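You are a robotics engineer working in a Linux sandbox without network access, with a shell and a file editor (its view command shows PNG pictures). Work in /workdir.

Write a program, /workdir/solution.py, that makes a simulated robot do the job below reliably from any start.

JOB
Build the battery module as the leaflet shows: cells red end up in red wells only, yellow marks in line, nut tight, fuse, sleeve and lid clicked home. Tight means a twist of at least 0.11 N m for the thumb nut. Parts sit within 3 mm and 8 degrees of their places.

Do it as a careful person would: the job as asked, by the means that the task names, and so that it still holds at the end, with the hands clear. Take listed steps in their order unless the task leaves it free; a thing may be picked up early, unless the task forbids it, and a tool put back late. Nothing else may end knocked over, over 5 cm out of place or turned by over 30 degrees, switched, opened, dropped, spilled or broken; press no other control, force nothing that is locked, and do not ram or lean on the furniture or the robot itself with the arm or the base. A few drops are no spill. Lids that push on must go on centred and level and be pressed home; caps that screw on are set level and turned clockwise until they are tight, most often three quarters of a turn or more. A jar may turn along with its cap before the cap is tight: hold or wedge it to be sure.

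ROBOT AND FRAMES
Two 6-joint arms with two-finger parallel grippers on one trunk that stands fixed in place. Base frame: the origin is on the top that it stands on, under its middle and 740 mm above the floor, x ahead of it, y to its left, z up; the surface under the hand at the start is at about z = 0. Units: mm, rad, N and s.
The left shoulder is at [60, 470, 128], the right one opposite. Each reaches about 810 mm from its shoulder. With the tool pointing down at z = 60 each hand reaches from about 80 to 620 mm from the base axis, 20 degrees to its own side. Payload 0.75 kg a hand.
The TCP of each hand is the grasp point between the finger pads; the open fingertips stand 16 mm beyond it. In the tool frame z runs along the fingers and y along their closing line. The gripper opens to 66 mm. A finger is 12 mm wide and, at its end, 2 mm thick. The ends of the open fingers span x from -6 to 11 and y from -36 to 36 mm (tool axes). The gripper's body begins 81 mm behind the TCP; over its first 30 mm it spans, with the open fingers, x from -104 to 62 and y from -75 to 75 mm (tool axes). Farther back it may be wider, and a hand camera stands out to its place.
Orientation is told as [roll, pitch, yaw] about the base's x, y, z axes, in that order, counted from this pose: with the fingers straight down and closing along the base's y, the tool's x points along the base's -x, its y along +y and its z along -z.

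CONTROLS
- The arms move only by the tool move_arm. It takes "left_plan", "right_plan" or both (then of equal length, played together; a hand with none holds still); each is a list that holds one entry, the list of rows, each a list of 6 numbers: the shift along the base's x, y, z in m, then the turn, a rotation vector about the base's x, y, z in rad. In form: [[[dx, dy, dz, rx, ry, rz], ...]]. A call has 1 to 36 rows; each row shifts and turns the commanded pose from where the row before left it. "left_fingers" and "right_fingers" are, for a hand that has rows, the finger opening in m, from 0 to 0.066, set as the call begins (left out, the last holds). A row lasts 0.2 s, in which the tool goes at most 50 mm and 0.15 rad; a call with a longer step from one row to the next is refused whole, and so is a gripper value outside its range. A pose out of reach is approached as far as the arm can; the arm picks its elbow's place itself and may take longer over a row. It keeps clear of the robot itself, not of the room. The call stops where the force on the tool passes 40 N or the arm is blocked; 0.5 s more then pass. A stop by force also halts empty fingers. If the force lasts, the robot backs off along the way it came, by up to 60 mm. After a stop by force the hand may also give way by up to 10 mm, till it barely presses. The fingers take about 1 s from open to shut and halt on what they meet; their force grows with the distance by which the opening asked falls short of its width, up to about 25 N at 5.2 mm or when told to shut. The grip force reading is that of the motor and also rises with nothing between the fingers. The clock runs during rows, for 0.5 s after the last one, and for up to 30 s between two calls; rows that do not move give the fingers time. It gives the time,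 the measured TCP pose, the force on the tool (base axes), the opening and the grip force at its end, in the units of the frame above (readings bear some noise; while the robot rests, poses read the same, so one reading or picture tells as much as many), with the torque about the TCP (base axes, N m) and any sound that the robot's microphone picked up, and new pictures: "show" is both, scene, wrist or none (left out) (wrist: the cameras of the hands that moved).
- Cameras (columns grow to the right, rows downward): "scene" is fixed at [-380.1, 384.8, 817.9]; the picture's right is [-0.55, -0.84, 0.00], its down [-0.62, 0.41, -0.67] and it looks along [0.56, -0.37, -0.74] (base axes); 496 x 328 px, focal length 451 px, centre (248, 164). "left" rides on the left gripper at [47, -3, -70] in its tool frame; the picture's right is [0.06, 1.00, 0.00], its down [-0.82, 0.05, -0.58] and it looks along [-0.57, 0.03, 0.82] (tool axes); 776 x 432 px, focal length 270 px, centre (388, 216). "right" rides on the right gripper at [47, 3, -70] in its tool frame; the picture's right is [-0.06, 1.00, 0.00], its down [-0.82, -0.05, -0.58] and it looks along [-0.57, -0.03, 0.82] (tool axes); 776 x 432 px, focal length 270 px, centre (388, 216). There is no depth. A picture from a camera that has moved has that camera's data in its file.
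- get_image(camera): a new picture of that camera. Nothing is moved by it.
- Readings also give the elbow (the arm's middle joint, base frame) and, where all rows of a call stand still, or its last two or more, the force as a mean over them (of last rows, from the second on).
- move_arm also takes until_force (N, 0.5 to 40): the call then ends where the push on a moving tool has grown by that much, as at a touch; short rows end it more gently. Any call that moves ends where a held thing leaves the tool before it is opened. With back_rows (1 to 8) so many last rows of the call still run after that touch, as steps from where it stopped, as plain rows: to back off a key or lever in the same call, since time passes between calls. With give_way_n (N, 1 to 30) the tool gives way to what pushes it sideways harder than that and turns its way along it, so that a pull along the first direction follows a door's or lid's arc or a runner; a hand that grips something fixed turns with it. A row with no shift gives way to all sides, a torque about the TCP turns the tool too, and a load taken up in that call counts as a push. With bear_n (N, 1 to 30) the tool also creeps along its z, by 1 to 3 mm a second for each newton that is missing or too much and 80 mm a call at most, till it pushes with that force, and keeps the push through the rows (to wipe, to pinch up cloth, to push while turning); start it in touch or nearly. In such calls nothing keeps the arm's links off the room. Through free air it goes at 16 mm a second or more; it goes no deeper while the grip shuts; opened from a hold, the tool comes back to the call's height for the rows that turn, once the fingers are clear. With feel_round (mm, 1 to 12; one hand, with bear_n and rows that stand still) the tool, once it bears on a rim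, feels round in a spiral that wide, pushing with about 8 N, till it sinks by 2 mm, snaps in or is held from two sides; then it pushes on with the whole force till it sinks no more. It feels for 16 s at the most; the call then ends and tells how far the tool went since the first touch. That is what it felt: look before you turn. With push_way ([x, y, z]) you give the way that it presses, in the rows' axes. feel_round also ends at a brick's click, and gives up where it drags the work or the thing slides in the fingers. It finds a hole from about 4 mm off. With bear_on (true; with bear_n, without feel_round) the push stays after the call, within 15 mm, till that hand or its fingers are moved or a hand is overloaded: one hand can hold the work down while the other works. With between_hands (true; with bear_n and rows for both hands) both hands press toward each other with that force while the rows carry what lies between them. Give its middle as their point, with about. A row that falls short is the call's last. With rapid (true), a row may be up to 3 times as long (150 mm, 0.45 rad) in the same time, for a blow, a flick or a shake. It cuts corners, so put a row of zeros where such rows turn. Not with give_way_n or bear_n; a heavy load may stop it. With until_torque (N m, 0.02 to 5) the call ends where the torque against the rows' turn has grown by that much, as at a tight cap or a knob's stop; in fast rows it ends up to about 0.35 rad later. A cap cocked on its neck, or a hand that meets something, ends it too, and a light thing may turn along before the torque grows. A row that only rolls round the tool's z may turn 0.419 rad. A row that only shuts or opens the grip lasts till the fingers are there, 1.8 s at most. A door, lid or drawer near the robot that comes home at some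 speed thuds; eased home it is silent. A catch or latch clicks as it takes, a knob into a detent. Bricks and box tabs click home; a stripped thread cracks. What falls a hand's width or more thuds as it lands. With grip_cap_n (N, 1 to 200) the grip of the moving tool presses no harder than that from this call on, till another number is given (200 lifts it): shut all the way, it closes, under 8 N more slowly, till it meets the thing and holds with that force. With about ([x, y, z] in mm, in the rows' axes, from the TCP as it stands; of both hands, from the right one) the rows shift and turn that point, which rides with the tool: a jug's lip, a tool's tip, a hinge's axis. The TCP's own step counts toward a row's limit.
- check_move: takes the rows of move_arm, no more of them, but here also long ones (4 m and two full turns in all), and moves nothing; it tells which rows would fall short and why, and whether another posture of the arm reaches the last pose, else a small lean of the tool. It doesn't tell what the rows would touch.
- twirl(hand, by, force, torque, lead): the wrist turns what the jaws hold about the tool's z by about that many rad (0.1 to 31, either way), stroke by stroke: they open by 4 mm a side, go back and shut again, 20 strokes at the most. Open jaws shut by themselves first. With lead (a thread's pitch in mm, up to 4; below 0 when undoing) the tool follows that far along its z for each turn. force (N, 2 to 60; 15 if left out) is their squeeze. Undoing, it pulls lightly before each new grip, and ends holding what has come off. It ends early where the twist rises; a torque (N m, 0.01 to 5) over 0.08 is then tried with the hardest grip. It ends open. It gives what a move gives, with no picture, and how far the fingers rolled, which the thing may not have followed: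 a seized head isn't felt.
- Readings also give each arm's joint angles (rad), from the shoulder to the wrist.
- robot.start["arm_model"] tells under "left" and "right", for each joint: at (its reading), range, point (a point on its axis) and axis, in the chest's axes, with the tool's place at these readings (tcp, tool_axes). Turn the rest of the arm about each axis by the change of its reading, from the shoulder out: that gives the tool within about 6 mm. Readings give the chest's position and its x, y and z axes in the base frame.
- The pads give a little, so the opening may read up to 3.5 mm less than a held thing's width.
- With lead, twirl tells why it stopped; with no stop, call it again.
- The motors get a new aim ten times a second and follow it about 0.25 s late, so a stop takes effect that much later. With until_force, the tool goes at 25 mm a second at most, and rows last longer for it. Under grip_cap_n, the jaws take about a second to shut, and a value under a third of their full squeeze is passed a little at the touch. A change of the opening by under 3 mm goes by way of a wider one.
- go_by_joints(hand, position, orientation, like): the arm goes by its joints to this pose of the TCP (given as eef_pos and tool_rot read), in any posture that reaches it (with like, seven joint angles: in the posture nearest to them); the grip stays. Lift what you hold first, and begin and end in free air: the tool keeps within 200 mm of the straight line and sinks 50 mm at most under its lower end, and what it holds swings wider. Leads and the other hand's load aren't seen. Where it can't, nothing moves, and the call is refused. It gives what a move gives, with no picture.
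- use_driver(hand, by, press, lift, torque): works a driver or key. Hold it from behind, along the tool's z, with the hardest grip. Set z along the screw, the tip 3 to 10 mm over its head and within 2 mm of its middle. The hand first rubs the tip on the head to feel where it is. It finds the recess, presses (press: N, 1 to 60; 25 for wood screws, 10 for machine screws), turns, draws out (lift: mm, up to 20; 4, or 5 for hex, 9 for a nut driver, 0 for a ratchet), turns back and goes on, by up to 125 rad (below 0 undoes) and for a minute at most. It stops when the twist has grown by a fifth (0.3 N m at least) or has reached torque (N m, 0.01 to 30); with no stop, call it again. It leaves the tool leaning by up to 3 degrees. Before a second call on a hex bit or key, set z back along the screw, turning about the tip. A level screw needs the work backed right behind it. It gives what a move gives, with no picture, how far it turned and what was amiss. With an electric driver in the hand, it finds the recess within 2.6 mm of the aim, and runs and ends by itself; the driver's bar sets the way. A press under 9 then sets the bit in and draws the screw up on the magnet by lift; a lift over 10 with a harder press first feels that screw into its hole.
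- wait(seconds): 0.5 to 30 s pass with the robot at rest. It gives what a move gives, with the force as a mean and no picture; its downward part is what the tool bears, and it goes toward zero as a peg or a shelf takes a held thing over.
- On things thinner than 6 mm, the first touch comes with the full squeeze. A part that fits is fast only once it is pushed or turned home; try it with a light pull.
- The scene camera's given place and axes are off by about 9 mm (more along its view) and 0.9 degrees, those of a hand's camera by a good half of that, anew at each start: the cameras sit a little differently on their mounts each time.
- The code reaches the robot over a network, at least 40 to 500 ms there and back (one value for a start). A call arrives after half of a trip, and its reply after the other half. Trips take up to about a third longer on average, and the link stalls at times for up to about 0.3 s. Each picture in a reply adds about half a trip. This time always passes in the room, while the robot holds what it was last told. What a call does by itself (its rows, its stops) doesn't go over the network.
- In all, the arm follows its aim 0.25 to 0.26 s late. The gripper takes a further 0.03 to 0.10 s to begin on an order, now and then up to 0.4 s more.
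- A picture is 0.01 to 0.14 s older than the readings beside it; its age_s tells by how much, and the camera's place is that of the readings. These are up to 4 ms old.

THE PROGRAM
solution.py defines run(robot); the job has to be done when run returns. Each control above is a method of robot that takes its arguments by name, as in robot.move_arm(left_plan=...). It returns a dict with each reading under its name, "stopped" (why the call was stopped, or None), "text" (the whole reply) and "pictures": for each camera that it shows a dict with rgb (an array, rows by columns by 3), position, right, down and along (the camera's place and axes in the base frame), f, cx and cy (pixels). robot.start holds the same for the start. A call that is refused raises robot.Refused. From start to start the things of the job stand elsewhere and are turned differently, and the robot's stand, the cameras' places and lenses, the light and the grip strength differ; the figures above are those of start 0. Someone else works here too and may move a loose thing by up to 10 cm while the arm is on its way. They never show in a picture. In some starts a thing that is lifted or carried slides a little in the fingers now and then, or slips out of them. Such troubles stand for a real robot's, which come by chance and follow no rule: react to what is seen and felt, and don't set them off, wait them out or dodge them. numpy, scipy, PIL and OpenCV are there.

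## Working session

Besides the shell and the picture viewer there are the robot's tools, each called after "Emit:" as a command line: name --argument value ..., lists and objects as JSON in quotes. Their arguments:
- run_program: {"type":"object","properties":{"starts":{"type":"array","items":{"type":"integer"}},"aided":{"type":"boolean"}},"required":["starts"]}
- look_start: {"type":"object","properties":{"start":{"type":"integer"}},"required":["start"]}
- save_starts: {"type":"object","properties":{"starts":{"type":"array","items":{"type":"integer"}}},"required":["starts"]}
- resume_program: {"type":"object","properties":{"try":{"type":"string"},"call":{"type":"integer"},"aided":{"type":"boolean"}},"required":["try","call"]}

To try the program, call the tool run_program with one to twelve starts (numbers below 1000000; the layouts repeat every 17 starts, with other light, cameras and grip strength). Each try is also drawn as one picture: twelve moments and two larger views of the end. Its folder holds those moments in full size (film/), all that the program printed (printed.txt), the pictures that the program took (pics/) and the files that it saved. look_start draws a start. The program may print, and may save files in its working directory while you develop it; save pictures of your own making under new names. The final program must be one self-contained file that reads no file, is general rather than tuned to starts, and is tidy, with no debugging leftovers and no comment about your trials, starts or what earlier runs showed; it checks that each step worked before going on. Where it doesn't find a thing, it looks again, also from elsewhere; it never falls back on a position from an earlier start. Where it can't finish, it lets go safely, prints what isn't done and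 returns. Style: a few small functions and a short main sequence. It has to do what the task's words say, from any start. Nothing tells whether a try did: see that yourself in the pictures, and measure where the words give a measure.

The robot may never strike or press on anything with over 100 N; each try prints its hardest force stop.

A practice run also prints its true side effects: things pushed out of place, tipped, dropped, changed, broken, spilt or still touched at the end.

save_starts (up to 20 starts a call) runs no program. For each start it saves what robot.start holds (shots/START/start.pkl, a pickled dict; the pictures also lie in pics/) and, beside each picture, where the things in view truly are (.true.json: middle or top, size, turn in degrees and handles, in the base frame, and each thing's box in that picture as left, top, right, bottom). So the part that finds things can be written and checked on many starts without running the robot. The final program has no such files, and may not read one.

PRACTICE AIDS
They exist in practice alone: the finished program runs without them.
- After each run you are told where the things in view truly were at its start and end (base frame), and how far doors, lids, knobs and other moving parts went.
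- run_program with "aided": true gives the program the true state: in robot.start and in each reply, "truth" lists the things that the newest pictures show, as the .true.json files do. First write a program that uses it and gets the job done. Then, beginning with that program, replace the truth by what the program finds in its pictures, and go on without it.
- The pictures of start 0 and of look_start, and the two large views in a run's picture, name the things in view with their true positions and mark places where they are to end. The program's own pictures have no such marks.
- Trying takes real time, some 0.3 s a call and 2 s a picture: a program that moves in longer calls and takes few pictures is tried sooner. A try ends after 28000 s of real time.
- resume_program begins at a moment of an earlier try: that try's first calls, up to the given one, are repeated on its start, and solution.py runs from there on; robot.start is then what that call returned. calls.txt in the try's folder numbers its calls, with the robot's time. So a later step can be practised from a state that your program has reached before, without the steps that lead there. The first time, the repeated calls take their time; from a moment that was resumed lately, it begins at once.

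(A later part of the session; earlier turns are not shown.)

```bash
cd /workdir && cat src/45_ways.py src/50_parts.py src/55_bench.py src/60_finding.py
```

```text
# ---------------------------------------------------------------- keeping clear

MAP_CORNER, MAP_STEP, MAP_SIZE = np.array([-250, -800]), 2, np.array([520, 800])
MARGINS = np.array([1, 4, 9, 18])
HAND_BODY = np.array([(x, y, -76) for x in (-25, 0, 25) for y in np.linspace(-78, 78, 11)]
                     + [(x, y, -73) for x in (45, 64) for y in (-10, 10)]
                     + [(x, y, z) for x, z in ((-45, -88), (-65, -86), (-90, -86), (-112, -108)) for y in (-25, 0, 25)]
                     + [(x, y, z) for x in (-35, 35) for y in (-35, 35) for z in (-150, -190, -230)])
FINGER_LEVELS = np.array([0, 5, 10, 16, 24, 34, 46, 60, 74])
HAND_MARGINS = np.r_[[2] * len(HAND_BODY), np.tile(FINGER_LEVELS > 30, 12)]
TIP, FLIGHT_LEVEL = 16.0, 145


def hand_points(opening):
    """Points on the outside of the hand, in the tool's frame."""
    up = FINGER_LEVELS
    return np.vstack([HAND_BODY] + [np.c_[across, finger * (opening / 2 + thick), TIP - up]
                                    for across in (-5 - 0.3 * up, 1 + 0 * up, 8 + 0.25 * up)
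                                    for finger in (-1, 1) for thick in (0 * up, np.maximum(2, 0.5 + 0.48 * up))])


def map_cells(points):
    return tuple(np.clip(np.rint((points[:, :2] - MAP_CORNER) / MAP_STEP), 0, MAP_SIZE - 1).astype(int).T)


def disc(radius):
    return cv2.getStructuringElement(cv2.MORPH_ELLIPSE, (int(radius // MAP_STEP * 2 + 1),) * 2)


def stamp(heights, solids):
    """Raises the height map to the top of the solids."""
    corners = edges_of(solids, 1e5 * UP)[0]
    low, high = corners.min(0) // MAP_STEP * MAP_STEP, corners.max(0) + MAP_STEP
    spots = np.mgrid[low[0]:high[0]:MAP_STEP, low[1]:high[1]:MAP_STEP, 0:1].reshape(3, -1).T
    np.maximum.at(heights, map_cells(spots), 1e5 * (1 - cast(solids, 1e5 * UP, spots - 1e5 * UP)[0]))


class Room:
    """The heights of all that stands on the table, grown by each of the margins."""

    def __init__(self, heights):
        self.heights = np.array([cv2.dilate(heights, disc(margin)) + 0.7 * margin for margin in MARGINS])

    def overlap(self, points, margins):
        """By how much the points would have to rise to be clear."""
        return (self.heights[(margins, *map_cells(points))] - points[:, 2]).max()

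    def route(self, arm, goal, body):
        """Joint angles that lead up, across above all loose things, and down to the goal."""
        options = []
        for level in range(170, 430, 20):
            up, down = (arm.line(end, shift(z=max(0, level - end[2, 3])) @ end) for end in (arm.tool, goal))
            across = arm.swing(up[-1], down[-1])
            swept = np.vstack([carry(arm.tool_at(q), body) for q in np.linspace(up[-1], down[-1], 2 * len(across) + 1)])
            overlap = max(self.overlap(swept, 3), FLIGHT_LEVEL - swept[:, 2].min())
            options.append((overlap, [*up, *across, *down[-2::-1], arm.joints_near(goal)]))
            if overlap < 0:
                break
        return min(options, key=lambda option: option[0])[1]


# ---------------------------------------------------------------- the parts and the leaflet's steps

Grip = collections.namedtuple('Grip', 'pose width opening')
Kind = collections.namedtuple('Kind', 'name shape paint middle radius postures turns grips')
Step = collections.namedtuple('Step', 'kind host place entry clicks')


class Part:
    def __init__(self, kind, pose):
        self.kind, self.pose = kind, pose

    @property
    def solids(self):
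        return placed(self.kind.shape, self.pose)

    @property
    def middle(self):
        return carry(self.pose, self.kind.middle * UP)

    @property
    def spins(self):
        """Whether a turn about the upright leaves it the same."""
        return len(self.kind.turns) > 4 and abs(self.pose[2, 2]) > 0.9

    @property
    def holder(self):
        """A screen for the end of a standing cell that may be in a socket of the cell board."""
        return [Rod('finger', -9, 24, 45, self.middle[:2])] if self.kind is CELL and self.spins else []

    def covers(self, point):
        x, y, z = carry(inv(self.pose), point)
        return np.hypot(x, y) < self.kind.radius + 3 and abs(z - self.kind.middle) < self.kind.middle + 3


def solids_near(parts, point):
    """The solids of those parts that may hide the point or stand behind it."""
    return [solid for part in parts if norm((part.middle - point)[:2]) < 70 + 2 * part.kind.radius
            for solid in part.solids]


def overturned(height):
    return shift(z=height) @ turn_x(np.pi)


def turns(count, height=None):
    """The poses in which a part is the same as before: turned and, with its height given, overturned."""
    return [turn_z(angle) @ end for angle in around(count) for end in ends(height)]


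def ends(height):
    return [np.eye(4)] + ([overturned(height)] if height else [])


def grips(point, depth, width, spare, yaws, leans, height=None):
    """Holds on a point of a part, with the fingertips so deep beyond it; yaws and leans in degrees."""
    return [Grip(end @ shift(*point) @ pointing(*np.radians(angles)) @ shift(z=depth - TIP), width, width + spare)
            for angles in itertools.product(yaws, leans) for end in ends(height)]


def tilted(tilts, rolls=(0,)):
    return [turn_z(yaw) @ turn_y(np.radians(tilt)) @ turn_z(np.radians(roll))
            for yaw, tilt, roll in itertools.product(around(12), tilts, rolls)]


# ways in which a part may rest, each with the mrad by which it may be tilted further
UPRIGHT, EITHER_END, TURNED = ([np.eye(4)], 15), (ends(1), 15), (tilted([0]), 15)
LYING, PROPPED, ASLANT = (tilted([90]), 15), (tilted([0]), 250), (tilted([25, 65, 115, 155]), 250)

ANY_YAW, LEANS, ANY_LEAN = range(0, 360, 15), (0, 15, -15, 30, -30, 45), (0, 15, -15, 30, -30, 45, -45, 60, -60, 85, -85)
JIG = Kind('jig', JIG_SHAPE, 'steel', 14, 50, [], turns(1), [])
FOOT = Kind('foot', FOOT_SHAPE, 'red', 20, 43, [], turns(1), [])
CELL = Kind('cell', CELL_SHAPE, 'teal', 35, 11, [EITHER_END, LYING], turns(24),
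            grips((0, 0, 62), 8, 21, 16, ANY_YAW, ANY_LEAN, 70))
PLATE = Kind('link plate', PLATE_SHAPE, 'white', 12, 38, [TURNED], turns(1), grips((0, 0, 25), 7, 14, 14, (0, 180), LEANS))
PILLAR = Kind('pillar', PILLAR_SHAPE, 'brass', 8, 6, [UPRIGHT, LYING], turns(24, 16),
              grips((0, 0, 11), 6, 12, 14, ANY_YAW, ANY_LEAN, 16))
BOARD = Kind('control board', BOARD_SHAPE, 'green', 8, 32, [PROPPED], turns(1), grips((0, 0, 5), 4, 55, 11, (90, 270), LEANS))
NUT = Kind('thumb nut', NUT_SHAPE, 'black', 13, 12, [UPRIGHT, (tilted([75, 180]), 100)], turns(24),
           grips((0, 0, 14), 4, 25, 14, ANY_YAW, ANY_LEAN + (135, -135)))
FUSE = Kind('fuse', FUSE_SHAPE, 'pink', 12, 7, [TURNED, (tilted([90], (0, 90)), 15)], turns(2),
            grips((0, 0, 19), 7, 12, 16, (0, 180), ANY_LEAN) + grips((0, 0, 19), 7, 14, 14, (90, 270), ANY_LEAN))
SLEEVE = Kind('sleeve', SLEEVE_SHAPE, 'black', 67, 43, [TURNED, LYING], turns(1),
              [grip._replace(pose=turn @ grip.pose) for turn in turns(24)
               for grip in grips((0, 41.5, 125), 10, 3, 16, (0, 180), LEANS)])
LID = Kind('lid', LID_SHAPE, 'slate', 9, 43, [TURNED], turns(2), grips((0, 0, 11), 5, 8, 14, (90, 270), LEANS[:4]))

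STEPS = [*[Step(CELL, FOOT, shift(x, y, 25) @ (np.eye(4) if paint == 'red' else overturned(70)), 28, False)
           for x, y, paint in WELLS],
         Step(PLATE, FOOT, shift(z=85), 10, False),
         *[Step(PILLAR, PLATE, shift(*pin, 14), 27, False) for pin in PINS],
         Step(BOARD, PLATE, shift(z=30), 20, False),
         Step(NUT, BOARD, shift(z=8 + THREAD), 6, False),
         Step(FUSE, BOARD, shift(0, SOCKET, 8), 7, True),
         Step(SLEEVE, FOOT, shift(z=26), 7, True),
         Step(LID, SLEEVE, shift(z=128), 7, True)]
SLEEVE_OVER_STACK = Step(SLEEVE, PLATE, shift(z=-59), 97, False)


# ---------------------------------------------------------------- what is known of the bench

def own_body():
    """A height map of the robot's post and the bases of its arms."""
    heights = np.zeros(MAP_SIZE, np.float32)
    stamp(heights, [Rod('black', 0, 110, 48), Rod('black', 0, 250, 34), Rod('black', 0, 600, 34, (-40, 0))])
    for y in (-470, 470):
        stamp(heights, [Rod('black', 0, height, radius, (60, y)) for height, radius in ((12, 100), (120, 89), (150, 62))])
    return heights


class Bench:
    """The arms, the loose and the built parts, maps of the table, and the tool poses of failed attempts."""

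    def __init__(self, robot):
        self.arms = [Arm(robot, 'left'), Arm(robot, 'right')]
        self.loose, self.built, self.failed = [], [], []
        self.fixed, self.table, self.bare, self.jig = own_body(), None, None, None

    def other(self, arm):
        return self.arms[arm is self.arms[0]]

    def room(self, without=None):
        """What the hand has to keep clear of while it handles a part; the table is no higher than that part is seen."""
        heights = self.fixed.copy()
        for part in self.loose + self.built:
            if part is not without:
                stamp(heights, part.solids)
        if without:
            heights[heights == 0] = min(edges_of(without.solids, 1e5 * UP)[0][:, 2].min(), 0)
        return Room(heights)

    @contextlib.contextmanager
    def attempting(self, *poses):
        """If what is done with these tool poses fails, they are shunned from then on."""
        self.failed += poses
        yield
        del self.failed[-len(poses):]

    def near(self, part):
        return solids_near([other for other in self.loose + self.built if other is not part], part.middle)

    def host(self, step):
        return next(part for part in self.built if part.kind is step.host)

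    def missing(self, kind):
        """How many parts of the kind are neither built in nor found."""
        return sum(step.kind is kind for step in STEPS) - sum(part.kind is kind for part in self.built + self.loose)


# ---------------------------------------------------------------- finding things

LANDMARK = JIG_SHAPE + FOOT_SHAPE
UNCALIBRATED = np.array([20, 20, 20, 100, 100, 100])
FOOT_SCATTER = np.array([16, 16, 0, 0, 0, 170])
SURE, LIKELY = 0.9, 0.55
MAP_SPOTS = MAP_CORNER + MAP_STEP * np.moveaxis(np.indices(MAP_SIZE), 0, -1)
WITHIN_REACH = np.float32(np.hypot(MAP_SPOTS[..., 0] - 60, np.abs(MAP_SPOTS[..., 1]) - 470) < 680)


def overhead(view, image, height):
    """An image of the view as it lies on the map, if all that it shows is at that height."""
    plane = [[0, MAP_STEP, MAP_CORNER[0]], [MAP_STEP, 0, MAP_CORNER[1]], [0, 0, height], [0, 0, 1]]
    lens = np.c_[view.focal * np.eye(3, 2), [*view.centre, 1]]
    return cv2.warpPerspective(image, lens @ inv(view.camera)[:3] @ plane, MAP_SIZE[::-1].tolist(),
                               flags=cv2.WARP_INVERSE_MAP | cv2.INTER_LINEAR)


def blobs(views, paint, heights, radius, count, where=WITHIN_REACH):
    """The points where the views agree best on a round patch of the paint at each of the heights, after their scores."""
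    votes = np.min([sum(overhead(view, view.showing(paint), height) for view in views)
                    / (sum(overhead(view, view.steepness, height) for view in views) + 0.7) for height in heights], 0)
    votes, patches = cv2.GaussianBlur(votes, (0, 0), 1.2), 0
    for angle in around(16):
        inner, outer = (np.roll(votes, np.rint(size * turn_z(angle)[:2, 0] / MAP_STEP).astype(int), (0, 1))
                        for size in (radius - 7, radius + 6))
        patches += np.sqrt(np.maximum(inner - outer, 0)) * where / 16
    for _ in range(count):
        _, best, _, cell = cv2.minMaxLoc(patches)
        if best > 0.15:
            yield best, np.r_[MAP_CORNER + MAP_STEP * np.array(cell[::-1]), sum(heights) / len(heights)]
        cv2.circle(patches, cell, int(1.7 * radius / MAP_STEP), 0, -1)


def best_views(views, kind, point, others):
    """The views that show a part at the point best."""
    corners = point + np.array(list(itertools.product((-0.7, 0.7), repeat=3))) * [kind.radius, kind.radius, kind.middle]

    def worth(view):
        open_way = view.frames(view.project(corners)) & (cast(others + view.fingers, view.eye, corners - view.eye)[0] > 0.97)
        shown = sample(view.steepness + view.showing(kind.paint), view.project(point)[None, None])[0, 0]
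        return (0.1 + open_way.mean()) ** 2 * shown / norm(point - view.eye)

    return sorted(views, key=worth, reverse=True)[:3]


def find_foot(views):
    """The best sighting of the foot in the views of an arm whose errors are not yet known."""
    for yaw in np.radians([0, 20, -20, 40, -40]):
        fits = []
        for view in views:
            for _, point in blobs([view], 'red', [45], 35, 2):
                guess = shift(*point[:2]) @ turn_z(yaw)
                fits.append(seek_shape([view], LANDMARK, guess, UNCALIBRATED, scatter(guess, FOOT_SCATTER)))
        best = max(fits, key=lambda fit: fit.share * fit.count, default=None)
        if best and best.share > 0.5:
            return shift(*best.pose[:2, 3]) @ turn_z(heading(best.pose[:, 0]))
    return None


def leeway(kind, pose, spread):
    """A spread along the base's axes as one along the part's own; a round part is not turned."""
    own = (spread.reshape(2, 3) @ np.abs(pose[:3, :3])).ravel()
    return own if len(kind.turns) < 4 else np.r_[own[:5], 1]


def likeliest(views, shape, pose, point, others):
    """The pose near the given one in which the shape's edges match the views best, after its score."""
    for reach, blur in (([16, 16, 7, 0, 0, 270], 2.6), ([5, 5, 4, 0, 0, 130], 1.5)):
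        moves = scatter(shift(*point), np.array(reach), 400)
        scores = sum(view.scores(placed(shape, pose), moves, others, blur) for view in views)
        pose = moves[scores.argmax()] @ pose
    return scores.max(), pose


def find_at(views, kind, point, postures, others):
    """The best fit of a part whose middle is near the point; it tries the postures till one fits well."""
    views, fits = best_views(views, kind, point, others), []
    for rests, tilt in postures:
        poses = [shift(*(point - carry(rest, kind.middle * UP))) @ rest for rest in rests]
        scene = others + Part(kind, poses[0]).holder
        guesses = sorted((likeliest(views, kind.shape, pose, point, scene) for pose in poses), key=lambda guess: -guess[0])
        spread = np.array([6, 6, 6, tilt, tilt, 200])
        fits += [fit_shape(views, kind.shape, guess, leeway(kind, guess, spread), scene, (4, 3, 2, 2))
                 for _, guess in guesses[:3]]
        if max(fit.share for fit in fits) > 0.65:
            break
    return max(fits, key=lambda fit: fit.share)


def find_parts(bench, views, kind, anyhow):
    """The missing parts of a kind; anyhow: also those that are aslant or on top of things."""
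    span, count, known, finds = max(kind.middle - 19, 0), bench.missing(kind), bench.built + bench.loose, []
    searches = [({kind.middle + 4 - span, kind.middle + 4 + span}, kind.postures), ([kind.radius], kind.postures[1:])]
    searches += [([height], kind.postures + [ASLANT]) for height in range(20, 150, 20) if anyhow]
    seeds = ((score, point, postures) for heights, postures in searches if postures
             for score, point in blobs(views, kind.paint, heights, kind.radius, count + 4, bench.table))
    for score, point, postures in seeds:
        sure = [part for worth, part in finds if worth > SURE]
        if len(sure) >= count:
            break
        if not any(part.covers(point) for part in known + sure):
            fit = find_at(views, kind, point, postures, solids_near(known + sure, point))
            letdowns = sum(norm(pose[:2, 3] - point[:2]) < 20 + kind.radius for pose in bench.failed)
            finds.append((fit.share + score / 2 - 0.05 * letdowns, Part(kind, fit.pose)))
    parts = []
    for worth, part in sorted(finds, key=lambda find: -find[0]):
        if worth > LIKELY and not any(other.covers(part.middle) for other in known + parts):
            parts.append(part)
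    return parts[:count]


def turn_to_label(views, sleeve):
    """Turns the sleeve's pose to where the views show its label, lighter than the wall above, or cannot rule it out."""
    angles = around(120) - np.pi
    outward = -np.c_[np.cos(angles), np.sin(angles), 0 * angles]
    points, votes = carry(sleeve.pose, 43 * outward + np.outer([60, 75, 90, 114], UP)[:, None]), 0
    for view in views:
        pixels, rays = view.project(points), points - view.eye
        facing = -(rays * (outward @ sleeve.pose[:3, :3].T)).sum(2) / norm(rays, axis=2)
        clear = view.frames(pixels) & (cast(view.fingers, view.eye, np.vstack(rays))[0].reshape(4, -1) > 1)
        light = np.log(sample(view.image, pixels)[..., 0] + 20)
        votes += (np.maximum(facing - 0.2, 0) * clear.all(0) * np.clip(4 * (light - light[3] - 0.45), -1, 1))[:3].sum(0)
    best = max(range(120), key=lambda turn: np.roll(votes, 13 - turn)[:27].sum() - 0.5 * abs(angles[turn]))
    sleeve.pose = sleeve.pose @ turn_z(angles[best])


def hidden_heights(views):
    """For each place, up to which height no view has seen bare table through it."""
    heights, hidden = np.zeros(MAP_SIZE, np.float32), True
    hues = [tint(cv2.blur(view.image, (3, 3))) - MEAN_TINTS[0] for view in views]
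    tables = [cv2.erode(np.uint8((norm(hue * [1, 1, 0.4], axis=2) < 0.1) & (view.steepness > 0)), None)
              for view, hue in zip(views, hues)]
    for level in range(0, 260, 20):
        hidden &= sum(overhead(view, table, level) for view, table in zip(views, tables)) == 0
        heights[hidden] = level + 20
    return heights


def chart(views):
    """The heights of the robot and of the tall things at the back, the places where parts may be, and the bare places."""
    hidden, fixed, ahead = hidden_heights(views), own_body(), MAP_SPOTS[..., 0]
    bare = cv2.morphologyEx(np.uint8(hidden == 0), cv2.MORPH_OPEN, disc(20))
    table = cv2.fillConvexPoly(0 * bare, cv2.convexHull(cv2.findNonZero(bare)), 1)
    tall = cv2.morphologyEx(np.uint8(hidden > 150), cv2.MORPH_CLOSE, disc(8)) & cv2.erode(table, disc(16)) & (ahead > 400)
    count, labels, boxes, _ = cv2.connectedComponentsWithStats(cv2.morphologyEx(tall, cv2.MORPH_OPEN, disc(24)))
    for label in range(1, count):
        if ahead[labels == label].max() > 620:
            leans_back = boxes[label, cv2.CC_STAT_WIDTH] * MAP_STEP > 330
            depth = MAP_STEP * np.cumsum(np.cumsum(labels == label, 0) > 0, 0)
            fixed = np.maximum(fixed, np.float32(np.minimum(depth * (2.2 if leans_back else 200), 320)))
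    return fixed, WITHIN_REACH * table * (fixed < 13), bare
```

```bash
cd /workdir && cat src/70_plan.py src/80_handling.py src/85_survey.py
```

```text
# ---------------------------------------------------------------- choosing a hold

Plan = collections.namedtuple('Plan', 'cost part arm grip goal step')
NO_PLAN, DETOUR = Plan(np.inf, *[None] * 5), 3.5


def cheapest(plans):
    return min(plans, key=lambda plan: plan.cost, default=NO_PLAN)


def strain(arm, pose, rise):
    """A cost for the arm's posture at the pose and above it; endless where it cannot get there."""
    if pose[2, 2] > -0.2 or abs(pose[2, 1]) > 0.55:
        return np.inf
    low, high = arm.joints_for(pose), arm.joints_for(shift(z=rise) @ pose)
    spare = np.min([low - JOINT_LOW, high - JOINT_LOW, JOINT_HIGH - low, JOINT_HIGH - high], axis=0)
    if spare.min() < 0:
        return np.inf
    return 6 * np.maximum(0.35 - spare, 0).sum() + 0.7 * abs(low[3]) + 0.15 * abs(low[5]) + 5 * (1 + pose[2, 2])


def crowding(room, pose, opening, leeway_up):
    """A cost for how near the hand comes to other things; endless where staying that much higher would not clear them."""
    points = carry(pose, hand_points(opening))
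    overlap = max(room.overlap(points, HAND_MARGINS), 0)
    if overlap > leeway_up:
        return np.inf
    return overlap / 4 + np.clip(room.overlap(points + overlap * UP, HAND_MARGINS + 1), 0, 12) / 4


def awkwardness(kind, pose):
    """A cost for building a part in with the tool leaning: the camera then sees less, and the nut cannot be twirled."""
    return np.inf if kind is NUT and pose[2, 2] > -0.99 else 8 * (pose[2, 0] + 0.1) ** 2


def effort(bench, room, arm, opening, step=None):
    """The function that gives the whole cost of having the tool at a pose, on the table or for a step."""
    rise, leeway_up = (step.entry + 26, 20 if step.kind is CELL else 1.5) if step else (45, 5)
    failed, known = np.reshape(bench.failed, (-1, 4, 4)), {}

    def cost(pose):
        key = np.rint(pose * 500 + 0.123).astype(int).tobytes()
        if key not in known:
            known[key] = strain(arm, pose, rise) + (awkwardness(step.kind, pose) if step else 0)
            if known[key] < np.inf:
                letdowns = (norm((failed - pose) * [100, 100, 100, 1], axis=(1, 2)) < 60).sum()
                known[key] += crowding(room, pose, opening, leeway_up) + 0.7 * letdowns ** 2
        return known[key]

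    return cost


def best_transfer(bench, room, part, goal, step=None, limit=np.inf):
    """The easiest way to bring a part to the goal in one hold, if one costs less than the limit."""
    best, holds = NO_PLAN, part.kind.grips
    for arm, (width, opening) in itertools.product(bench.arms, {grip[1:] for grip in holds}):
        taking, leaving = effort(bench, room, arm, opening), effort(bench, room, arm, width + 6, step)
        for grip in holds:
            cost = taking(part.pose @ grip.pose) if grip[1:] == (width, opening) else np.inf
            for turn in part.kind.turns if cost < limit else ():
                total = cost + 1.5 * leaving(goal @ turn @ grip.pose)
                if total < limit:
                    best, limit = Plan(total, part, arm, grip, goal @ turn, step), total
    return best


def rests(bench, room, part, lying=False, away_from=None):
    """Poses in which the part can be put down on bare table, at spots that are handy for the arms."""
    free = cv2.erode(bench.bare & (room.heights[0] < 2), disc(24 + (part.kind.middle if lying else part.kind.radius)))
    handy = -norm(MAP_SPOTS - bench.jig[:2, 3], axis=2) - 0.5 * norm(MAP_SPOTS - part.middle[:2], axis=2)
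    handy[(free == 0) | (away_from is not None and norm(MAP_SPOTS - away_from[:2], axis=2) < 170)] = -FAR
    stances = ([shift(z=part.kind.radius) @ rest @ shift(z=-part.kind.middle) for rest in LYING[0][::2]] if lying
               else turns(12)[:max(12 // len(part.kind.turns), 1)])
    for _ in range(10):
        _, best, _, cell = cv2.minMaxLoc(handy)
        if best > -FAR:
            yield from (shift(*MAP_SPOTS[cell[::-1]]) @ stance for stance in stances)
        cv2.circle(handy, cell, 70 // MAP_STEP, -FAR, -1)


def best_relay(bench, part, goal, step, limit=np.inf, lying=False):
    """The easiest way to put the part down where another hold can bring it to the goal."""
    best, room = NO_PLAN, bench.room(part)
    for rest in rests(bench, room, part, lying):
        onward = best_transfer(bench, room, Part(part.kind, rest), goal, step, limit - DETOUR).cost + DETOUR
        plan = best_transfer(bench, room, part, rest, None, 2 * (limit - onward)) if onward < limit else NO_PLAN
        if plan.arm:
            best = plan._replace(cost=onward + plan.cost / 2)
            limit = best.cost
    return best


def rearrangements(bench, part):
    """Ways to help a part that cannot be stood up as it is: to lay it down otherwise, or to move what is near it."""
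    for stand in itertools.islice(rests(bench, bench.room(part), part), 2):
        yield best_relay(bench, part, stand, None, lying=True)
    for other in sorted(bench.loose, key=lambda other: norm((other.middle - part.middle)[:2]) - 2 * other.middle[2]):
        if other is not part and norm((other.middle - part.middle)[:2]) < 160:
            room = bench.room(other)
            yield cheapest(best_transfer(bench, room, other, rest) for rest in rests(bench, room, other, False, part.middle))


def choose(bench, step):
    """What to do next for a step: to build a part in, or first to put something down elsewhere."""
    goal, parts = bench.host(step).pose @ step.place, [part for part in bench.loose if part.kind is step.kind]
    best = cheapest(best_transfer(bench, bench.room(part), part, goal, step) for part in parts)
    for part in parts:
        if best.cost > DETOUR + 3:
            best = cheapest([best, best_relay(bench, part, goal, step, best.cost - 2)])
    for plan in itertools.chain([best], *(rearrangements(bench, part) for part in parts)):
        if plan.arm:
            return plan
    bench.loose = [part for part in bench.loose if part not in parts]
    raise Trouble(f'no {step.kind.name} can be taken')


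# ---------------------------------------------------------------- handling

# how far off a pose may be, in mm and mrad
ON_TABLE = np.array([6, 6, 3, 20, 20, 150])
PROPPED_UP = np.array([6, 6, 6, 150, 150, 150])
IN_HAND = np.array([2, 2, 2, 60, 60, 100])
SLIDING = np.array([6, 0, 11, 0, 200, 0])
TOUCH = 7.5


def travel(bench, arm, goal, **options):
    """Brings the tool to the goal, clear of all things."""
    body = hand_points(max(arm.opening, options.get('opening', 0)))
    if arm.load:
        body = np.vstack([body, carry(arm.held, edges_of(arm.load.kind.shape, 1e3 * UP)[0][::4])])
    arm.follow(bench.room(arm.load).route(arm, goal, body), **options)
    if arm.upthrust > 2 * TOUCH:
        raise Trouble('the hand has met something')
    if norm(between(arm.tool, arm.tool_at(arm.joints_near(goal))) / [7, 7, 7, 0.05, 0.05, 0.05]) > 1:
        arm.anchor()
        arm.follow(arm.line(arm.tool, goal))


def park(bench, arm):
    if arm.tool[1, 3] * arm.side < 400 or arm.tool[2, 3] < 220:
        travel(bench, arm, arm.home)


def glide(arm, point, pace=3.0, steering=0.75, force=TOUCH):
    """Goes down to the point, keeping above it, till the tool is there, is borne or a part clicks."""
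    clicks = arm.clicks
    for _ in range(80):
        miss = point - arm.tool[:3, 3]
        if miss[2] > -0.7 or arm.upthrust > force or arm.clicks > clicks:
            break
        step = np.r_[steering * np.clip(miss[:2], -4, 4), max(miss[2], -pace)]
        arm.steer(step) if steering else arm.push(step)


def sight(bench, view, part, spread, moves=None, screens=()):
    """Corrects the part's pose by a picture, and tells which share of its edges the picture shows."""
    if moves is None:
        turning = not part.spins and part.kind is not SLEEVE
        moves = scatter(shift(*part.middle), 2 * spread * [1, 1, 0, 0, 0, turning], 600)
    others = bench.near(part) + list(screens)
    fit = seek_shape([view], part.kind.shape, part.pose, leeway(part.kind, part.pose, spread), moves, others)
    if fit.share > 0.35:
        part.pose = fit.pose
    return fit.share


def shows(bench, view, part):
    """How plainly the view shows the part just there, and no higher; below zero where it speaks against that."""
    others = bench.near(part)
    return min(view.favours(part.solids, others), 0.15 - view.favours(placed(part.solids, shift(z=10)), others + part.solids))


def sight_load(bench, arm, view):
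    """Finds how the part sits in the arm's fingers, in which it may have slid; only the other arm can see the sleeve."""
    if arm.opening < 1.2:
        raise Trouble(f'the {arm.load.kind.name} has slipped out')
    arm.load.pose = arm.tool @ arm.held
    if arm.load.kind is not SLEEVE or view.arm is not arm:
        slides = shift(z=-6) @ scatter(arm.tool @ shift(z=10), SLIDING, 3000)
        sight(bench, view, arm.load, IN_HAND, slides, placed(fingers(arm.opening), arm.tool))
        if arm.load.kind is SLEEVE:
            turn_to_label([view], arm.load)
            sight(bench, view, arm.load, IN_HAND, slides[:3], placed(fingers(arm.opening), arm.tool))
        arm.held = inv(arm.tool) @ arm.load.pose


def recognise(bench, arm, part):
    """Makes sure by a close look that the part is there and the right way round; else forgets it."""
    view, spread = arm.look(), PROPPED_UP if part.kind is BOARD or 0.1 < abs(part.pose[2, 2]) < 0.99 else ON_TABLE
    share = sight(bench, view, part, spread, screens=part.holder)
    twin = Part(part.kind, part.pose @ (overturned(70) if part.kind is CELL else turn_z(np.pi)))
    bench.loose.remove(part)
    if part.kind.name in (CELL.name, PLATE.name) and sight(bench, view, twin, spread / 3, screens=part.holder) > max(share, 0.5):
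        bench.loose.append(twin)
        raise Trouble(f'the {part.kind.name} is the other way round')
    if share < 0.45:
        bench.loose += find_parts(bench, [view], part.kind, False)
        raise Trouble(f'the {part.kind.name} is not where it was')
    bench.loose.append(part)


def take_hold(bench, plan):
    arm, grip, part = plan.arm, plan.grip, plan.part
    park(bench, bench.other(arm))
    travel(bench, arm, shift(z=45) @ part.pose @ grip.pose, opening=max(grip.opening, 50))
    recognise(bench, arm, part)
    if crowding(bench.room(part), part.pose @ grip.pose, grip.opening - 4, 12) == np.inf:
        raise Trouble(f'the {part.kind.name} is too close to something')
    arm.follow(arm.line(arm.tool, shift(z=22) @ part.pose @ grip.pose, 10), opening=grip.opening)
    sight(bench, arm.look(), part, ON_TABLE / 2, screens=part.holder)
    overlap = bench.room(part).overlap(carry(part.pose @ grip.pose, hand_points(grip.opening)), HAND_MARGINS)
    glide(arm, (part.pose @ grip.pose)[:3, 3] + np.clip(overlap, 0, part.kind.middle / 7) * UP, 8)
    arm.grip(0)
    if abs(arm.opening + 1.2 - grip.width) > (1.6 if part.kind is SLEEVE and arm.opening < 2 else 4):
        arm.grip(grip.opening)
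        raise Trouble(f'the {part.kind.name} is not in the fingers')
    arm.load, arm.held = part, inv(arm.tool) @ part.pose


def lift(bench, arm):
    arm.steer(25 * UP)
    sight_load(bench, arm, arm.look())


def ease(arm, force):
    """Lessens the tool's push on what bears it to that force."""
    for _ in range(20):
        if arm.upthrust > force:
            arm.push(max(2, arm.upthrust / 3.5) * UP)


def let_go(arm):
    """Takes the push off the held part, opens the fingers and draws them up."""
    ease(arm, 5)
    arm.load.pose, arm.load = arm.tool @ arm.held, None
    arm.grip(arm.opening + 7.5)
    arm.steer(25 * UP, pace=8)
    arm.push(25 * UP, 15, opening=66)


def put_down(bench, arm, rest):
    travel(bench, arm, shift(z=35) @ rest @ inv(arm.held))
    sight_load(bench, arm, arm.look())
    arm.follow(arm.line(arm.tool, shift(z=12) @ rest @ inv(arm.held), 6))
    glide(arm, (rest @ inv(arm.held))[:3, 3] - 8 * UP, 2.5, 0.5)
    let_go(arm)


def free_hands(bench):
    """Puts down what the hands still hold after a trouble, and forgets what they have lost."""
    for arm in bench.arms:
        if arm.load:
            arm.grip(0)
        if arm.load and arm.opening < 1.2:
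            bench.loose.remove(arm.load)
            arm.load = None
        if arm.load:
            room = bench.room(arm.load)
            cost = effort(bench, room, arm, arm.opening + 7.5)
            poses = [rest @ turn for lying in (False, True) for rest in rests(bench, room, arm.load, lying)
                     for turn in arm.load.kind.turns if not lying or len(arm.load.kind.postures) > 1]
            rest = min(poses, key=lambda pose: cost(pose @ inv(arm.held)) + 5 * (abs(pose[2, 2]) < 0.5))
            with bench.attempting(rest @ inv(arm.held)):
                park(bench, bench.other(arm))
                put_down(bench, arm, rest)


# ---------------------------------------------------------------- looking round

def glance(arm, pose):
    """A picture from as near to the pose as the arm gets, on a way high above all things."""
    with contextlib.suppress(Trouble):
        arm.follow(arm.swing(arm.q, arm.joints_near(pose)), opening=66)
    return arm.look()


def sweep(arm, aside=0.0):
    """Pictures of the arm's half of the table."""
    stations = [(1.3, -1), (1.3, 1), (0.75, 1), (0.75, -1), (0.2, -1), (0.2, 1), (-0.35, 1), (-0.35, -1)]
    return [glance(arm, arm.shoulder @ turn_z((aside - way) * arm.side) @ shift(350, 0, 125) @ pointing(1.15 * turn, -0.1))
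            for way, turn in stations]


def vantages(bench, arm, point, height):
    """Poses of many kinds, high above all things, from which the camera sees the point beside the fingers."""
    room, outward = Room(bench.fixed), heading(point - arm.shoulder[:3, 3])
    for yaw, lean in ((0, 0.75), (0.8, 0.55), (1.5, 0.3), (0, 0), (-1.5, 0.3), (-0.8, 0.55), (0, 0.35)):
        camera = pointing(outward + yaw, lean) @ arm.mount
        way = camera[:3, :3] @ [0, -0.3, 1]
        eye = point + way * (height + camera[2, 3] - point[2]) / way[2]
        pose = shift(*(eye - camera[:3, 3])) @ pointing(outward + yaw, lean)
        pose = arm.tool_at(arm.joints_near(pose))
        if pose[2, 3] > height - 25 and room.overlap(carry(pose, HAND_BODY), 3) < 0:
            yield pose


def learn_from(view, foot):
    """Calibrates the view's arm by the foot, if the view shows it."""
    view.locate()
    for guess in [foot] + [shift(*(point - foot[:3, 3])[:2]) @ foot for _, point in blobs([view], 'red', [45], 35, 1)]:
        fit = seek_shape([view], LANDMARK, guess, UNCALIBRATED, scatter(guess, FOOT_SCATTER))
        if fit.share > 0.55 and fit.count > 100:
            view.arm.note(view, fit)
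            view.arm.calibrate(foot)
            return


def learn_fingers(view):
    view.locate()
    view.fingers, own = [], view.fingers
    fit = fit_shape([view], fingers(view.opening), view.tool, np.array([3, 3, 5, 10, 10, 30]), (), (24, 12, 6, 3, 2))
    view.fingers = own
    if fit.share > 0.6:
        view.arm.note(view, fit, of_fingers=True)
    return fit.share > 0.6


def find_bearings(bench):
    """Finds the foot and calibrates both arms by it; gives the pictures that it took for that."""
    for aside in (0, 0.25, -0.25):
        sweeps = [sweep(arm, aside) for arm in bench.arms[::-1]][::-1]
        foot = find_foot(sweeps[0][:4] + sweeps[1][:4])
        if foot is not None:
            break
    else:
        raise Trouble('the foot is not to be seen')
    for arm, views in zip(bench.arms, sweeps):
        views += [glance(arm, pose) for pose in vantages(bench, arm, carry(foot, 30 * UP), 205)]
        glance(arm, arm.home)
        for view in views[::-1]:
            learn_from(view, foot)
        any(learn_fingers(view) for view in views[7::-1])
        arm.calibrate(foot)
    left, right = (arm.stand[:3, 3] for arm in bench.arms)
    foot = inv(shift(*(left + right)[:2] / 2) @ turn_z(heading(left - right) - np.pi / 2) @ shift(-60)) @ foot
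    for arm, views in zip(bench.arms, sweeps):
        arm.calibrate(foot)
        for view in views:
            view.locate()
    bench.jig, bench.built = foot, [Part(JIG, foot), Part(FOOT, foot)]
    return sweeps[0] + sweeps[1]


def survey(bench, views, lost=None):
    """Maps the table and finds all loose parts; the lost kind is sought in every posture."""
    bench.fixed, bench.table, bench.bare = chart(views)
    bench.loose = []
    for kind in (SLEEVE, CELL, PLATE, BOARD, LID, NUT, PILLAR, FUSE):
        bench.loose += find_parts(bench, views, kind, kind is lost)
    for part in bench.loose:
        if part.kind is SLEEVE:
            turn_to_label(views, part)


def look_again(bench, step, attempt):
    """Looks for the step's lost part from new places; it may also have fallen into its own place."""
    for arm in bench.arms:
        park(bench, arm)
    views = [view for arm in bench.arms for view in sweep(arm, 0.2 * np.sin(2 * attempt))]
    arm, part = bench.arms[int(bench.jig[1, 3] < 0)], Part(step.kind, bench.host(step).pose @ step.place)
    closer = [glance(arm, pose) for pose in vantages(bench, arm, part.middle, 240)]
    if np.median([shows(bench, view, part) for view in closer or views]) > 0.15:
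        bench.built.append(part)
    survey(bench, views + closer, step.kind if attempt > 1 else None)
    if part in bench.built and (step.clicks or step.kind is NUT):
        bench.loose.append(bench.built.pop())
```

```bash
cd /workdir && cat src/90_building.py dev/debug.py dev/build.sh; ls dev; ls
```

```text
# ---------------------------------------------------------------- building

IN_VIEW = np.array([1.5, 1.5, 1, 6, 6, 8])
IN_MODULE = np.array([1.5, 1.5, 0.15, 2, 2, 30])
# offsets to try at a mouth: along x and y, and a turn
SEARCH = [(0, 0, 0)] * 2 + [(radius * np.cos(2.4 * k), radius * np.sin(2.4 * k), 0.025 * radius * np.sin(1.7 * k))
                            for k, radius in enumerate(np.linspace(0.5, 1.5, 8))]
PRESS, STROKE, TIGHT = 24, 2.3, 0.17


def observer(bench, arm, step):
    return bench.other(arm) if step.kind is SLEEVE else arm


def sight_module(bench, view, host=None, spread=IN_MODULE):
    """Finds the jig in the view, and then the host on it; what is built on them moves along."""
    for part in filter(None, (bench.built[0], host)):
        before = part.pose
        if part.kind is JIG:
            part.pose = bench.jig
        sight(bench, view, part, IN_VIEW if part.kind is JIG else spread)
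        for rider in bench.built[bench.built.index(part) + 1:]:
            rider.pose = part.pose @ inv(before) @ rider.pose


def watch(bench, arm):
    """Brings the arm's camera to where it sees the whole module from the side, with the sleeve's label."""
    cost, toward = effort(bench, bench.room(), arm, 66), heading((bench.jig - arm.shoulder)[:, 3])
    poses = [shift(*bench.jig[:2, 3]) @ turn_z(toward + aside * arm.side) @ shift(-distance, 0, 190) @ pointing(0, lean)
             for aside in (0.2, 0.4, 0, 0.6, -0.3) for distance in (215, 190) for lean in (0.95, 0.8)]
    travel(bench, arm, min(poses, key=lambda pose: cost(pose) + 5 * -pose[2, 2] + 3 * (pose[0, 2] < 0.1)), opening=66)


def take_aim(bench, arm, step, depth_error=0.0, spread=IN_MODULE):
    """Looks at the held part and its place; gives the tool's point at which the part's lower end is there.

    A camera is least sure along its line of sight, so an error in height that a touch has shown is put right along it.
    """
    host, view = bench.host(step), observer(bench, arm, step).look()
    sight_load(bench, arm, view)
    sight_module(bench, view, host, spread)
    lower_end = 2 * step.kind.middle * UP * (step.place[2, 2] < 0)
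    seen = carry(arm.load.pose, lower_end)
    ray = seen - view.eye
    return arm.tool[:3, 3] + carry(host.pose @ step.place, lower_end) - seen + depth_error * ray / min(ray[2], -50)


def above(bench, arm, step, height, turn=0.0):
    """The tool's pose that has the held part so high above the mouth of its place."""
    return shift(z=step.entry + height) @ bench.host(step).pose @ step.place @ turn_z(turn) @ inv(arm.held)


def line_up(bench, arm, step, offset, turn, depth_error):
    """Brings the held part square above the mouth of its place; gives the tool's point at the seat."""
    for _ in range(3):
        arm.follow(arm.line(arm.tool, above(bench, arm, step, 17, turn), 5))
        seat = take_aim(bench, arm, step, depth_error)
        if norm(between(arm.tool, above(bench, arm, step, 17, turn))[3:]) < 0.035:
            break
    glide(arm, seat + offset + (step.entry + 6) * UP, 4)
    return take_aim(bench, arm, step, depth_error, IN_MODULE / 4) + offset


def lower(arm, step, seat, stop):
    """Lowers the held part through the mouth of its place, and tells how far above its seat it ends."""
    clicks = arm.clicks
    glide(arm, seat + (step.entry - 4) * UP, 2.5)
    if arm.tool[2, 3] - seat[2] < step.entry - 2 and arm.clicks == clicks:
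        if step.kind is BOARD:
            glide(arm, seat + 3 * UP)
            if arm.tool[2, 3] - seat[2] > 5:
                arm.wiggle(0.09)
        glide(arm, seat + stop * UP, *((7, 0.5) if step.kind is SLEEVE else (5, 0)), TOUCH + 4)
    return arm.tool[2, 3] - seat[2]


def insert(bench, arm, step, stop=-4.0):
    """Brings the held part into its place, down to stop mm above its seat, and presses it home if it is to click."""
    depth_error, clicks, wide = 0.0, arm.clicks, step.kind is SLEEVE
    for x, y, turn in SEARCH:
        seat = line_up(bench, arm, step, np.array([x, y, 0]) * (2 if wide else 1), turn, depth_error)
        level = lower(arm, step, seat, stop)
        down = level < max(stop, 0) + 3.8
        if down and step.clicks and arm.clicks == clicks:
            glide(arm, arm.tool[:3, 3] - 9 * UP, 4, 0.75, PRESS)
        if arm.clicks > clicks if step.clicks else down:
            return
        if abs(level - step.entry) < 4.5 and not wide:
            depth_error += level - step.entry
    raise Trouble(f'the {step.kind.name} does not go home')


def is_tight(arm, friction):
    """Bears down on the nut, turns on in small steps and tells whether the twist rises well above what is asked."""
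    glide(arm, arm.tool[:3, 3] - 3 * UP, 2, 0, TOUCH - 2)
    twists = []
    while len(twists) < 10 and arm.q[5] < 2.75:
        twists.append(arm.roll(inverse(arm.aim)[5] + 0.05) - friction)
        if sum(twists[-3:]) > 3 * TIGHT:
            return True
    return False


def wind_back(arm, point):
    """Takes a new hold on the nut with the tool at the point; gives the friction of the wrist as it turns back."""
    arm.grip(36)
    arm.steer(14 * UP, pace=7)
    friction = -arm.roll(-STROKE)
    if arm.tool[2, 2] > -np.cos(0.025):
        arm.anchor()
        arm.follow(arm.line(arm.tool, shift(*point + 14 * UP) @ pointing(heading(-arm.tool[:, 0])), 5))
    glide(arm, point, 5)
    arm.grip(0)
    return friction


def tighten(arm, point):
    """Screws the held nut down in strokes, lets go of it and tells whether it is tight."""
    frictions, tight = [], False
    ease(arm, 7)
    for _ in range(14):
        arm.roll(STROKE, until_torque=0.1)
        if arm.opening < 15:
            break
        tight = bool(frictions) and arm.q[5] < STROKE - 0.1 and is_tight(arm, np.mean(frictions))
        if tight:
            arm.roll(arm.q[5] - 0.14)
            break
        frictions.append(wind_back(arm, point))
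    let_go(arm)
    return tight


def bring_in(bench, arm, step):
    lift(bench, arm)
    if step.kind is SLEEVE:
        travel(bench, arm, above(bench, arm, SLEEVE_OVER_STACK, 50))
        watch(bench, bench.other(arm))
        take_aim(bench, arm, SLEEVE_OVER_STACK)
        insert(bench, arm, SLEEVE_OVER_STACK, 36)
    else:
        travel(bench, arm, above(bench, arm, step, 28))
    take_aim(bench, arm, step)
    hand = carry(above(bench, arm, step, -step.entry), hand_points(arm.opening + 7))
    drop = bench.room(arm.load).overlap(hand, HAND_MARGINS) if step.kind is CELL else 0
    insert(bench, arm, step, drop if drop > 0 else -4)


def build_in(bench, plan):
    """Brings the held part to its place, fastens it and makes sure that it stays there."""
    arm, part, host = plan.arm, plan.part, bench.host(plan.step)
    step = plan.step._replace(place=inv(host.pose) @ plan.goal)
    if part.kind is not NUT or not part.covers(plan.goal[:3, 3]):
        bring_in(bench, arm, step)
    if part.kind is NUT:
        done = tighten(arm, carry(host.pose @ step.place, (TIP + 7) * UP))
        part.pose = host.pose @ step.place @ shift(z=-THREAD)
    else:
        let_go(arm)
        view = observer(bench, arm, step).look()
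        sight_module(bench, view)
        part.pose = host.pose @ step.place
        done = step.clicks or shows(bench, view, part) > -0.05
    bench.loose.remove(part)
    if not done:
        raise Trouble(f'the {part.kind.name} does not stay at its place')
    bench.built.append(part)


def carry_out(bench, plan):
    with bench.attempting(plan.part.pose @ plan.grip.pose, plan.goal @ plan.grip.pose):
        take_hold(bench, plan)
        if plan.step:
            build_in(bench, plan)
        else:
            lift(bench, plan.arm)
            put_down(bench, plan.arm, plan.goal)


def do_step(bench, step):
    count, last = len(bench.built), None
    for attempt in range(12):
        try:
            free_hands(bench)
            if bench.missing(step.kind) > 0:
                look_again(bench, step, attempt)
            if len(bench.built) == count:
                carry_out(bench, choose(bench, step))
        except Trouble as trouble:
            last = trouble
        if len(bench.built) > count:
            return
    raise last or Trouble(f'the {step.kind.name} cannot be brought to its place')


def run(robot):
    bench = Bench(robot)
    try:
        survey(bench, find_bearings(bench))
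        for step in STEPS:
            do_step(bench, step)
    except Trouble as trouble:
        left = [step.kind.name for step in STEPS[max(len(bench.built) - 2, 0):]]
        print(f'Not built in: {", ".join(left)} ({trouble}).')
    for arm in bench.arms:
        with contextlib.suppress(Trouble):
            free_hands(bench)
            park(bench, arm)

# ======== debug hooks
import pickle, time, traceback, sys
np.set_printoptions(suppress=True, precision=1, linewidth=170)
LOG = []; MOVES = []; TAG = ['cal']; TRUTH = {}; STATES = []; BENCH = []
NAMES = {'battery cell': CELL, 'link plate': PLATE, 'contact pillar': PILLAR, 'control board': BOARD, 'thumb nut': NUT, 'pink fuse': FUSE, 'module sleeve': SLEEVE, 'module lid': LID}
def look_logged(self):
    reply = self.listen(self.robot.get_image(camera=self.hand))
    p = reply['pictures'][self.hand]
    self.q = inverse(inv(self.shoulder) @ camera_pose(p) @ inv(self.given_mount))
    view = View(self, p); view.number = len(LOG)
    if reply.get('heard'): say('  look heard', reply['heard'])
    LOG.append(dict(f=p['f'], mount=self.given_mount, tag=TAG[0], hand=self.hand, q=self.q, opening=self.opening, errors=self.errors.copy(), png=cv2.imencode('.png', p['rgb'])[1], truth=reply.get('truth'), fits=[], call=CALLS[0],
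                    parts=[(p.kind.name, p.pose) for p in BENCH[0].built + BENCH[0].loose]))
    return view
Arm.look = look_logged
NOTES = open('notes.txt', 'w', buffering=1)
def say(*a): print(*a, file=NOTES)
_fit = seek_shape; _read = Arm.read; CALLS = [0]
def short(T): return np.r_[T[:3, 3], np.degrees(Rotation.from_matrix(T[:3, :3]).as_euler('xyz'))]
def caller(skip=('send', 'push', 'follow', 'read_logged', 'steer', 'fit_logged', 'sight', 'sight_load')):
    f = sys._getframe(1)
    while f.f_code.co_name in skip: f = f.f_back
    return f.f_code.co_name
def read_logged(self, reply):
    _read(self, reply); h = self.hand
    if not hasattr(self, 'stand'): return
    MOVES.append((CALLS[0], h, caller(), inverse(self.aim), self.q.copy(), self.slack.copy(), reply[h + '_wrist_force'], reply[h + '_ft_torque'], bool(reply['stopped'])))
    extra = {k: v for k, v in reply.items() if not k.startswith(('left_', 'right_', 'chest', 'left joints', 'right joints')) and k not in ('clock', 'text', 'pictures', 'truth', 'arm_model', 'stops so far') and v}
    say(f"  {CALLS[0]} {h[0]} {caller():10}", short(self.tool @ pointing(0)), 'F', np.array(reply[h + '_wrist_force']), 'w', self.opening, f'tw {self.twist:.2f}' * (caller() == 'roll'), extra or '')
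def fit_logged(views, shape, guess, *a, **k):
    f = _fit(views, shape, guess, *a, **k); name = next((k[:-6] for k, v in globals().items() if v is shape), 'other')
    if shape is not LANDMARK:
        LOG[views[0].number]['fits'].append((name, guess, f.pose, f.share))
        say(f"    v{views[0].number} fit {name} {f.share:.2f} n{f.count}", short(f.pose), 'd', between(guess, f.pose) / MILLI)
    return f
Arm.read = read_logged; seek_shape = fit_logged
class Enough(Exception): pass
class Counted:
    def __init__(self, robot): self._r = robot
    def __getattr__(self, k):
        v = getattr(self._r, k)
        if k in ('start', 'Refused'): return v
        def call(**kw):
            CALLS[0] += 1
            if CALLS[0] > BUDGET[0]: raise Enough()
            return v(**kw)
        return call
BUDGET = [1100]
def trouble_init(self, text): Exception.__init__(self, text); say('TROUBLE', CALLS[0], str(text)[:110])
Trouble.__init__ = trouble_init
_survey, _choose, _do_step, _run, _bench = survey, choose, do_step, run, Bench.__init__
def bench_init(self, robot): BENCH.append(self); _bench(self, robot)
Bench.__init__ = bench_init
def survey(bench, views, lost=None):
    t = time.time(); _survey(bench, views, lost)
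    say('SURVEY', f'v{views[0].number}..{len(LOG) - 1}', round(time.time() - t), 's', ' '.join(f"{p.kind.name.split()[-1][:3]}({p.middle[0]:.0f},{p.middle[1]:.0f},{p.middle[2]:.0f}" + (f"/{np.degrees(np.arccos(np.clip(p.pose[2, 2], -1, 1))):.0f}" if p.pose[2, 2] < .99 else '') + ')' for p in bench.loose))
def choose(bench, step):
    STATES.append(dict(call=CALLS[0], step=len(bench.built) - 2, arms=[dict(aim=a.aim, slack=a.slack, errors=a.errors, given_mount=a.given_mount) for a in bench.arms], table=cv2.imencode('.png', np.uint8(bench.table))[1], jig=bench.jig, failed=list(bench.failed), fixed=cv2.imencode('.png', np.uint16(bench.fixed))[1], bare=cv2.imencode('.png', bench.bare)[1], loose=[(p.kind.name, p.pose) for p in bench.loose], built=[(p.kind.name, p.pose) for p in bench.built]))
    t = time.time(); p = _choose(bench, step)
    say('PLAN', CALLS[0], f'{p.cost:.1f} {time.time() - t:.0f}s', p.arm.hand, p.part.kind.name, 'build' if p.step else 'RELAY', *(short(X @ p.grip.pose @ pointing(0)).round() for X in (p.part.pose, p.goal)))
    return p
def do_step(bench, step):
    TAG[0] = str(len(bench.built) - 2); say('== step', TAG[0], step.kind.name, CALLS[0]); BUDGET[0] = min(CALLS[0] + STEP_BUDGET, TOTAL_BUDGET); _do_step(bench, step)
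    say('truth', [(t['centre'], t['yaw'], t['tilt'], t['foot_top_z']) for t in LOG[-1]['truth'] or [] if NAMES.get(t['name']) is step.kind and norm(np.array(t['centre'][:2]) - bench.built[-1].pose[:2, 3]) < 14])
_lower, _shows = lower, shows
def lower(arm, step, seat, stop):
    level = _lower(arm, step, seat, stop); f = sys._getframe(1).f_locals
    say('   level', round(level, 1), 'offset', np.array([f['x'], f['y']]), 'miss', arm.tool[:2, 3] - seat[:2], 'error', round(f['depth_error'], 1)); return level
def shows(*a):
    value = _shows(*a); say('   shows', round(value, 2)); return value
STEP_BUDGET, TOTAL_BUDGET = 250, 1000
def run(robot):
    try: _run(Counted(robot))
    except Enough: print('call budget spent in step', TAG[0])
    except Exception: traceback.print_exc(file=sys.stdout)
    pickle.dump(dict(views=LOG, states=STATES, moves=MOVES, errors={a.hand: a.errors for a in BENCH[0].arms}), open('log.pkl', 'wb'))
#!/bin/bash
# build.sh [extra files...] : solution.py = src/* + extras ; dev/sol.py = src/* only
cd /workdir; cat src/*.py > dev/sol.py; cat src/*.py "$@" > solution.py; python -c "import ast;ast.parse(open('solution.py').read())" && wc -l solution.py
b1.py
b2.py
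bias.py
bias2.py
brief.sh
build.sh
c1.py
c2.py
c3.py
c4.py
c5.py
cal1.py
ch1.py
debug.py
ed.py
f1.py
fit_sag.py
geo_foot.py
k1.py
lib0.py
lib1.py
list.py
m1.py
m2.py
mont.py
moved.py
notes.sh
off.py
p1.py
par.sh
plot.py
r1.py
r2.py
r3.py
r4.py
r5.py
r6.py
s1.py
s2.py
s3.py
s4.py
s5.py
s6.py
s7.py
show.py
show2.py
sol.py
t1.py
t2.py
t3.py
t4.py
t5.py
t6.py
t7.py
t8.py
vis1.py
y1.py
y2.py
dev
exp
pics
runs
shots
solution.py
src
start0
tmp
```

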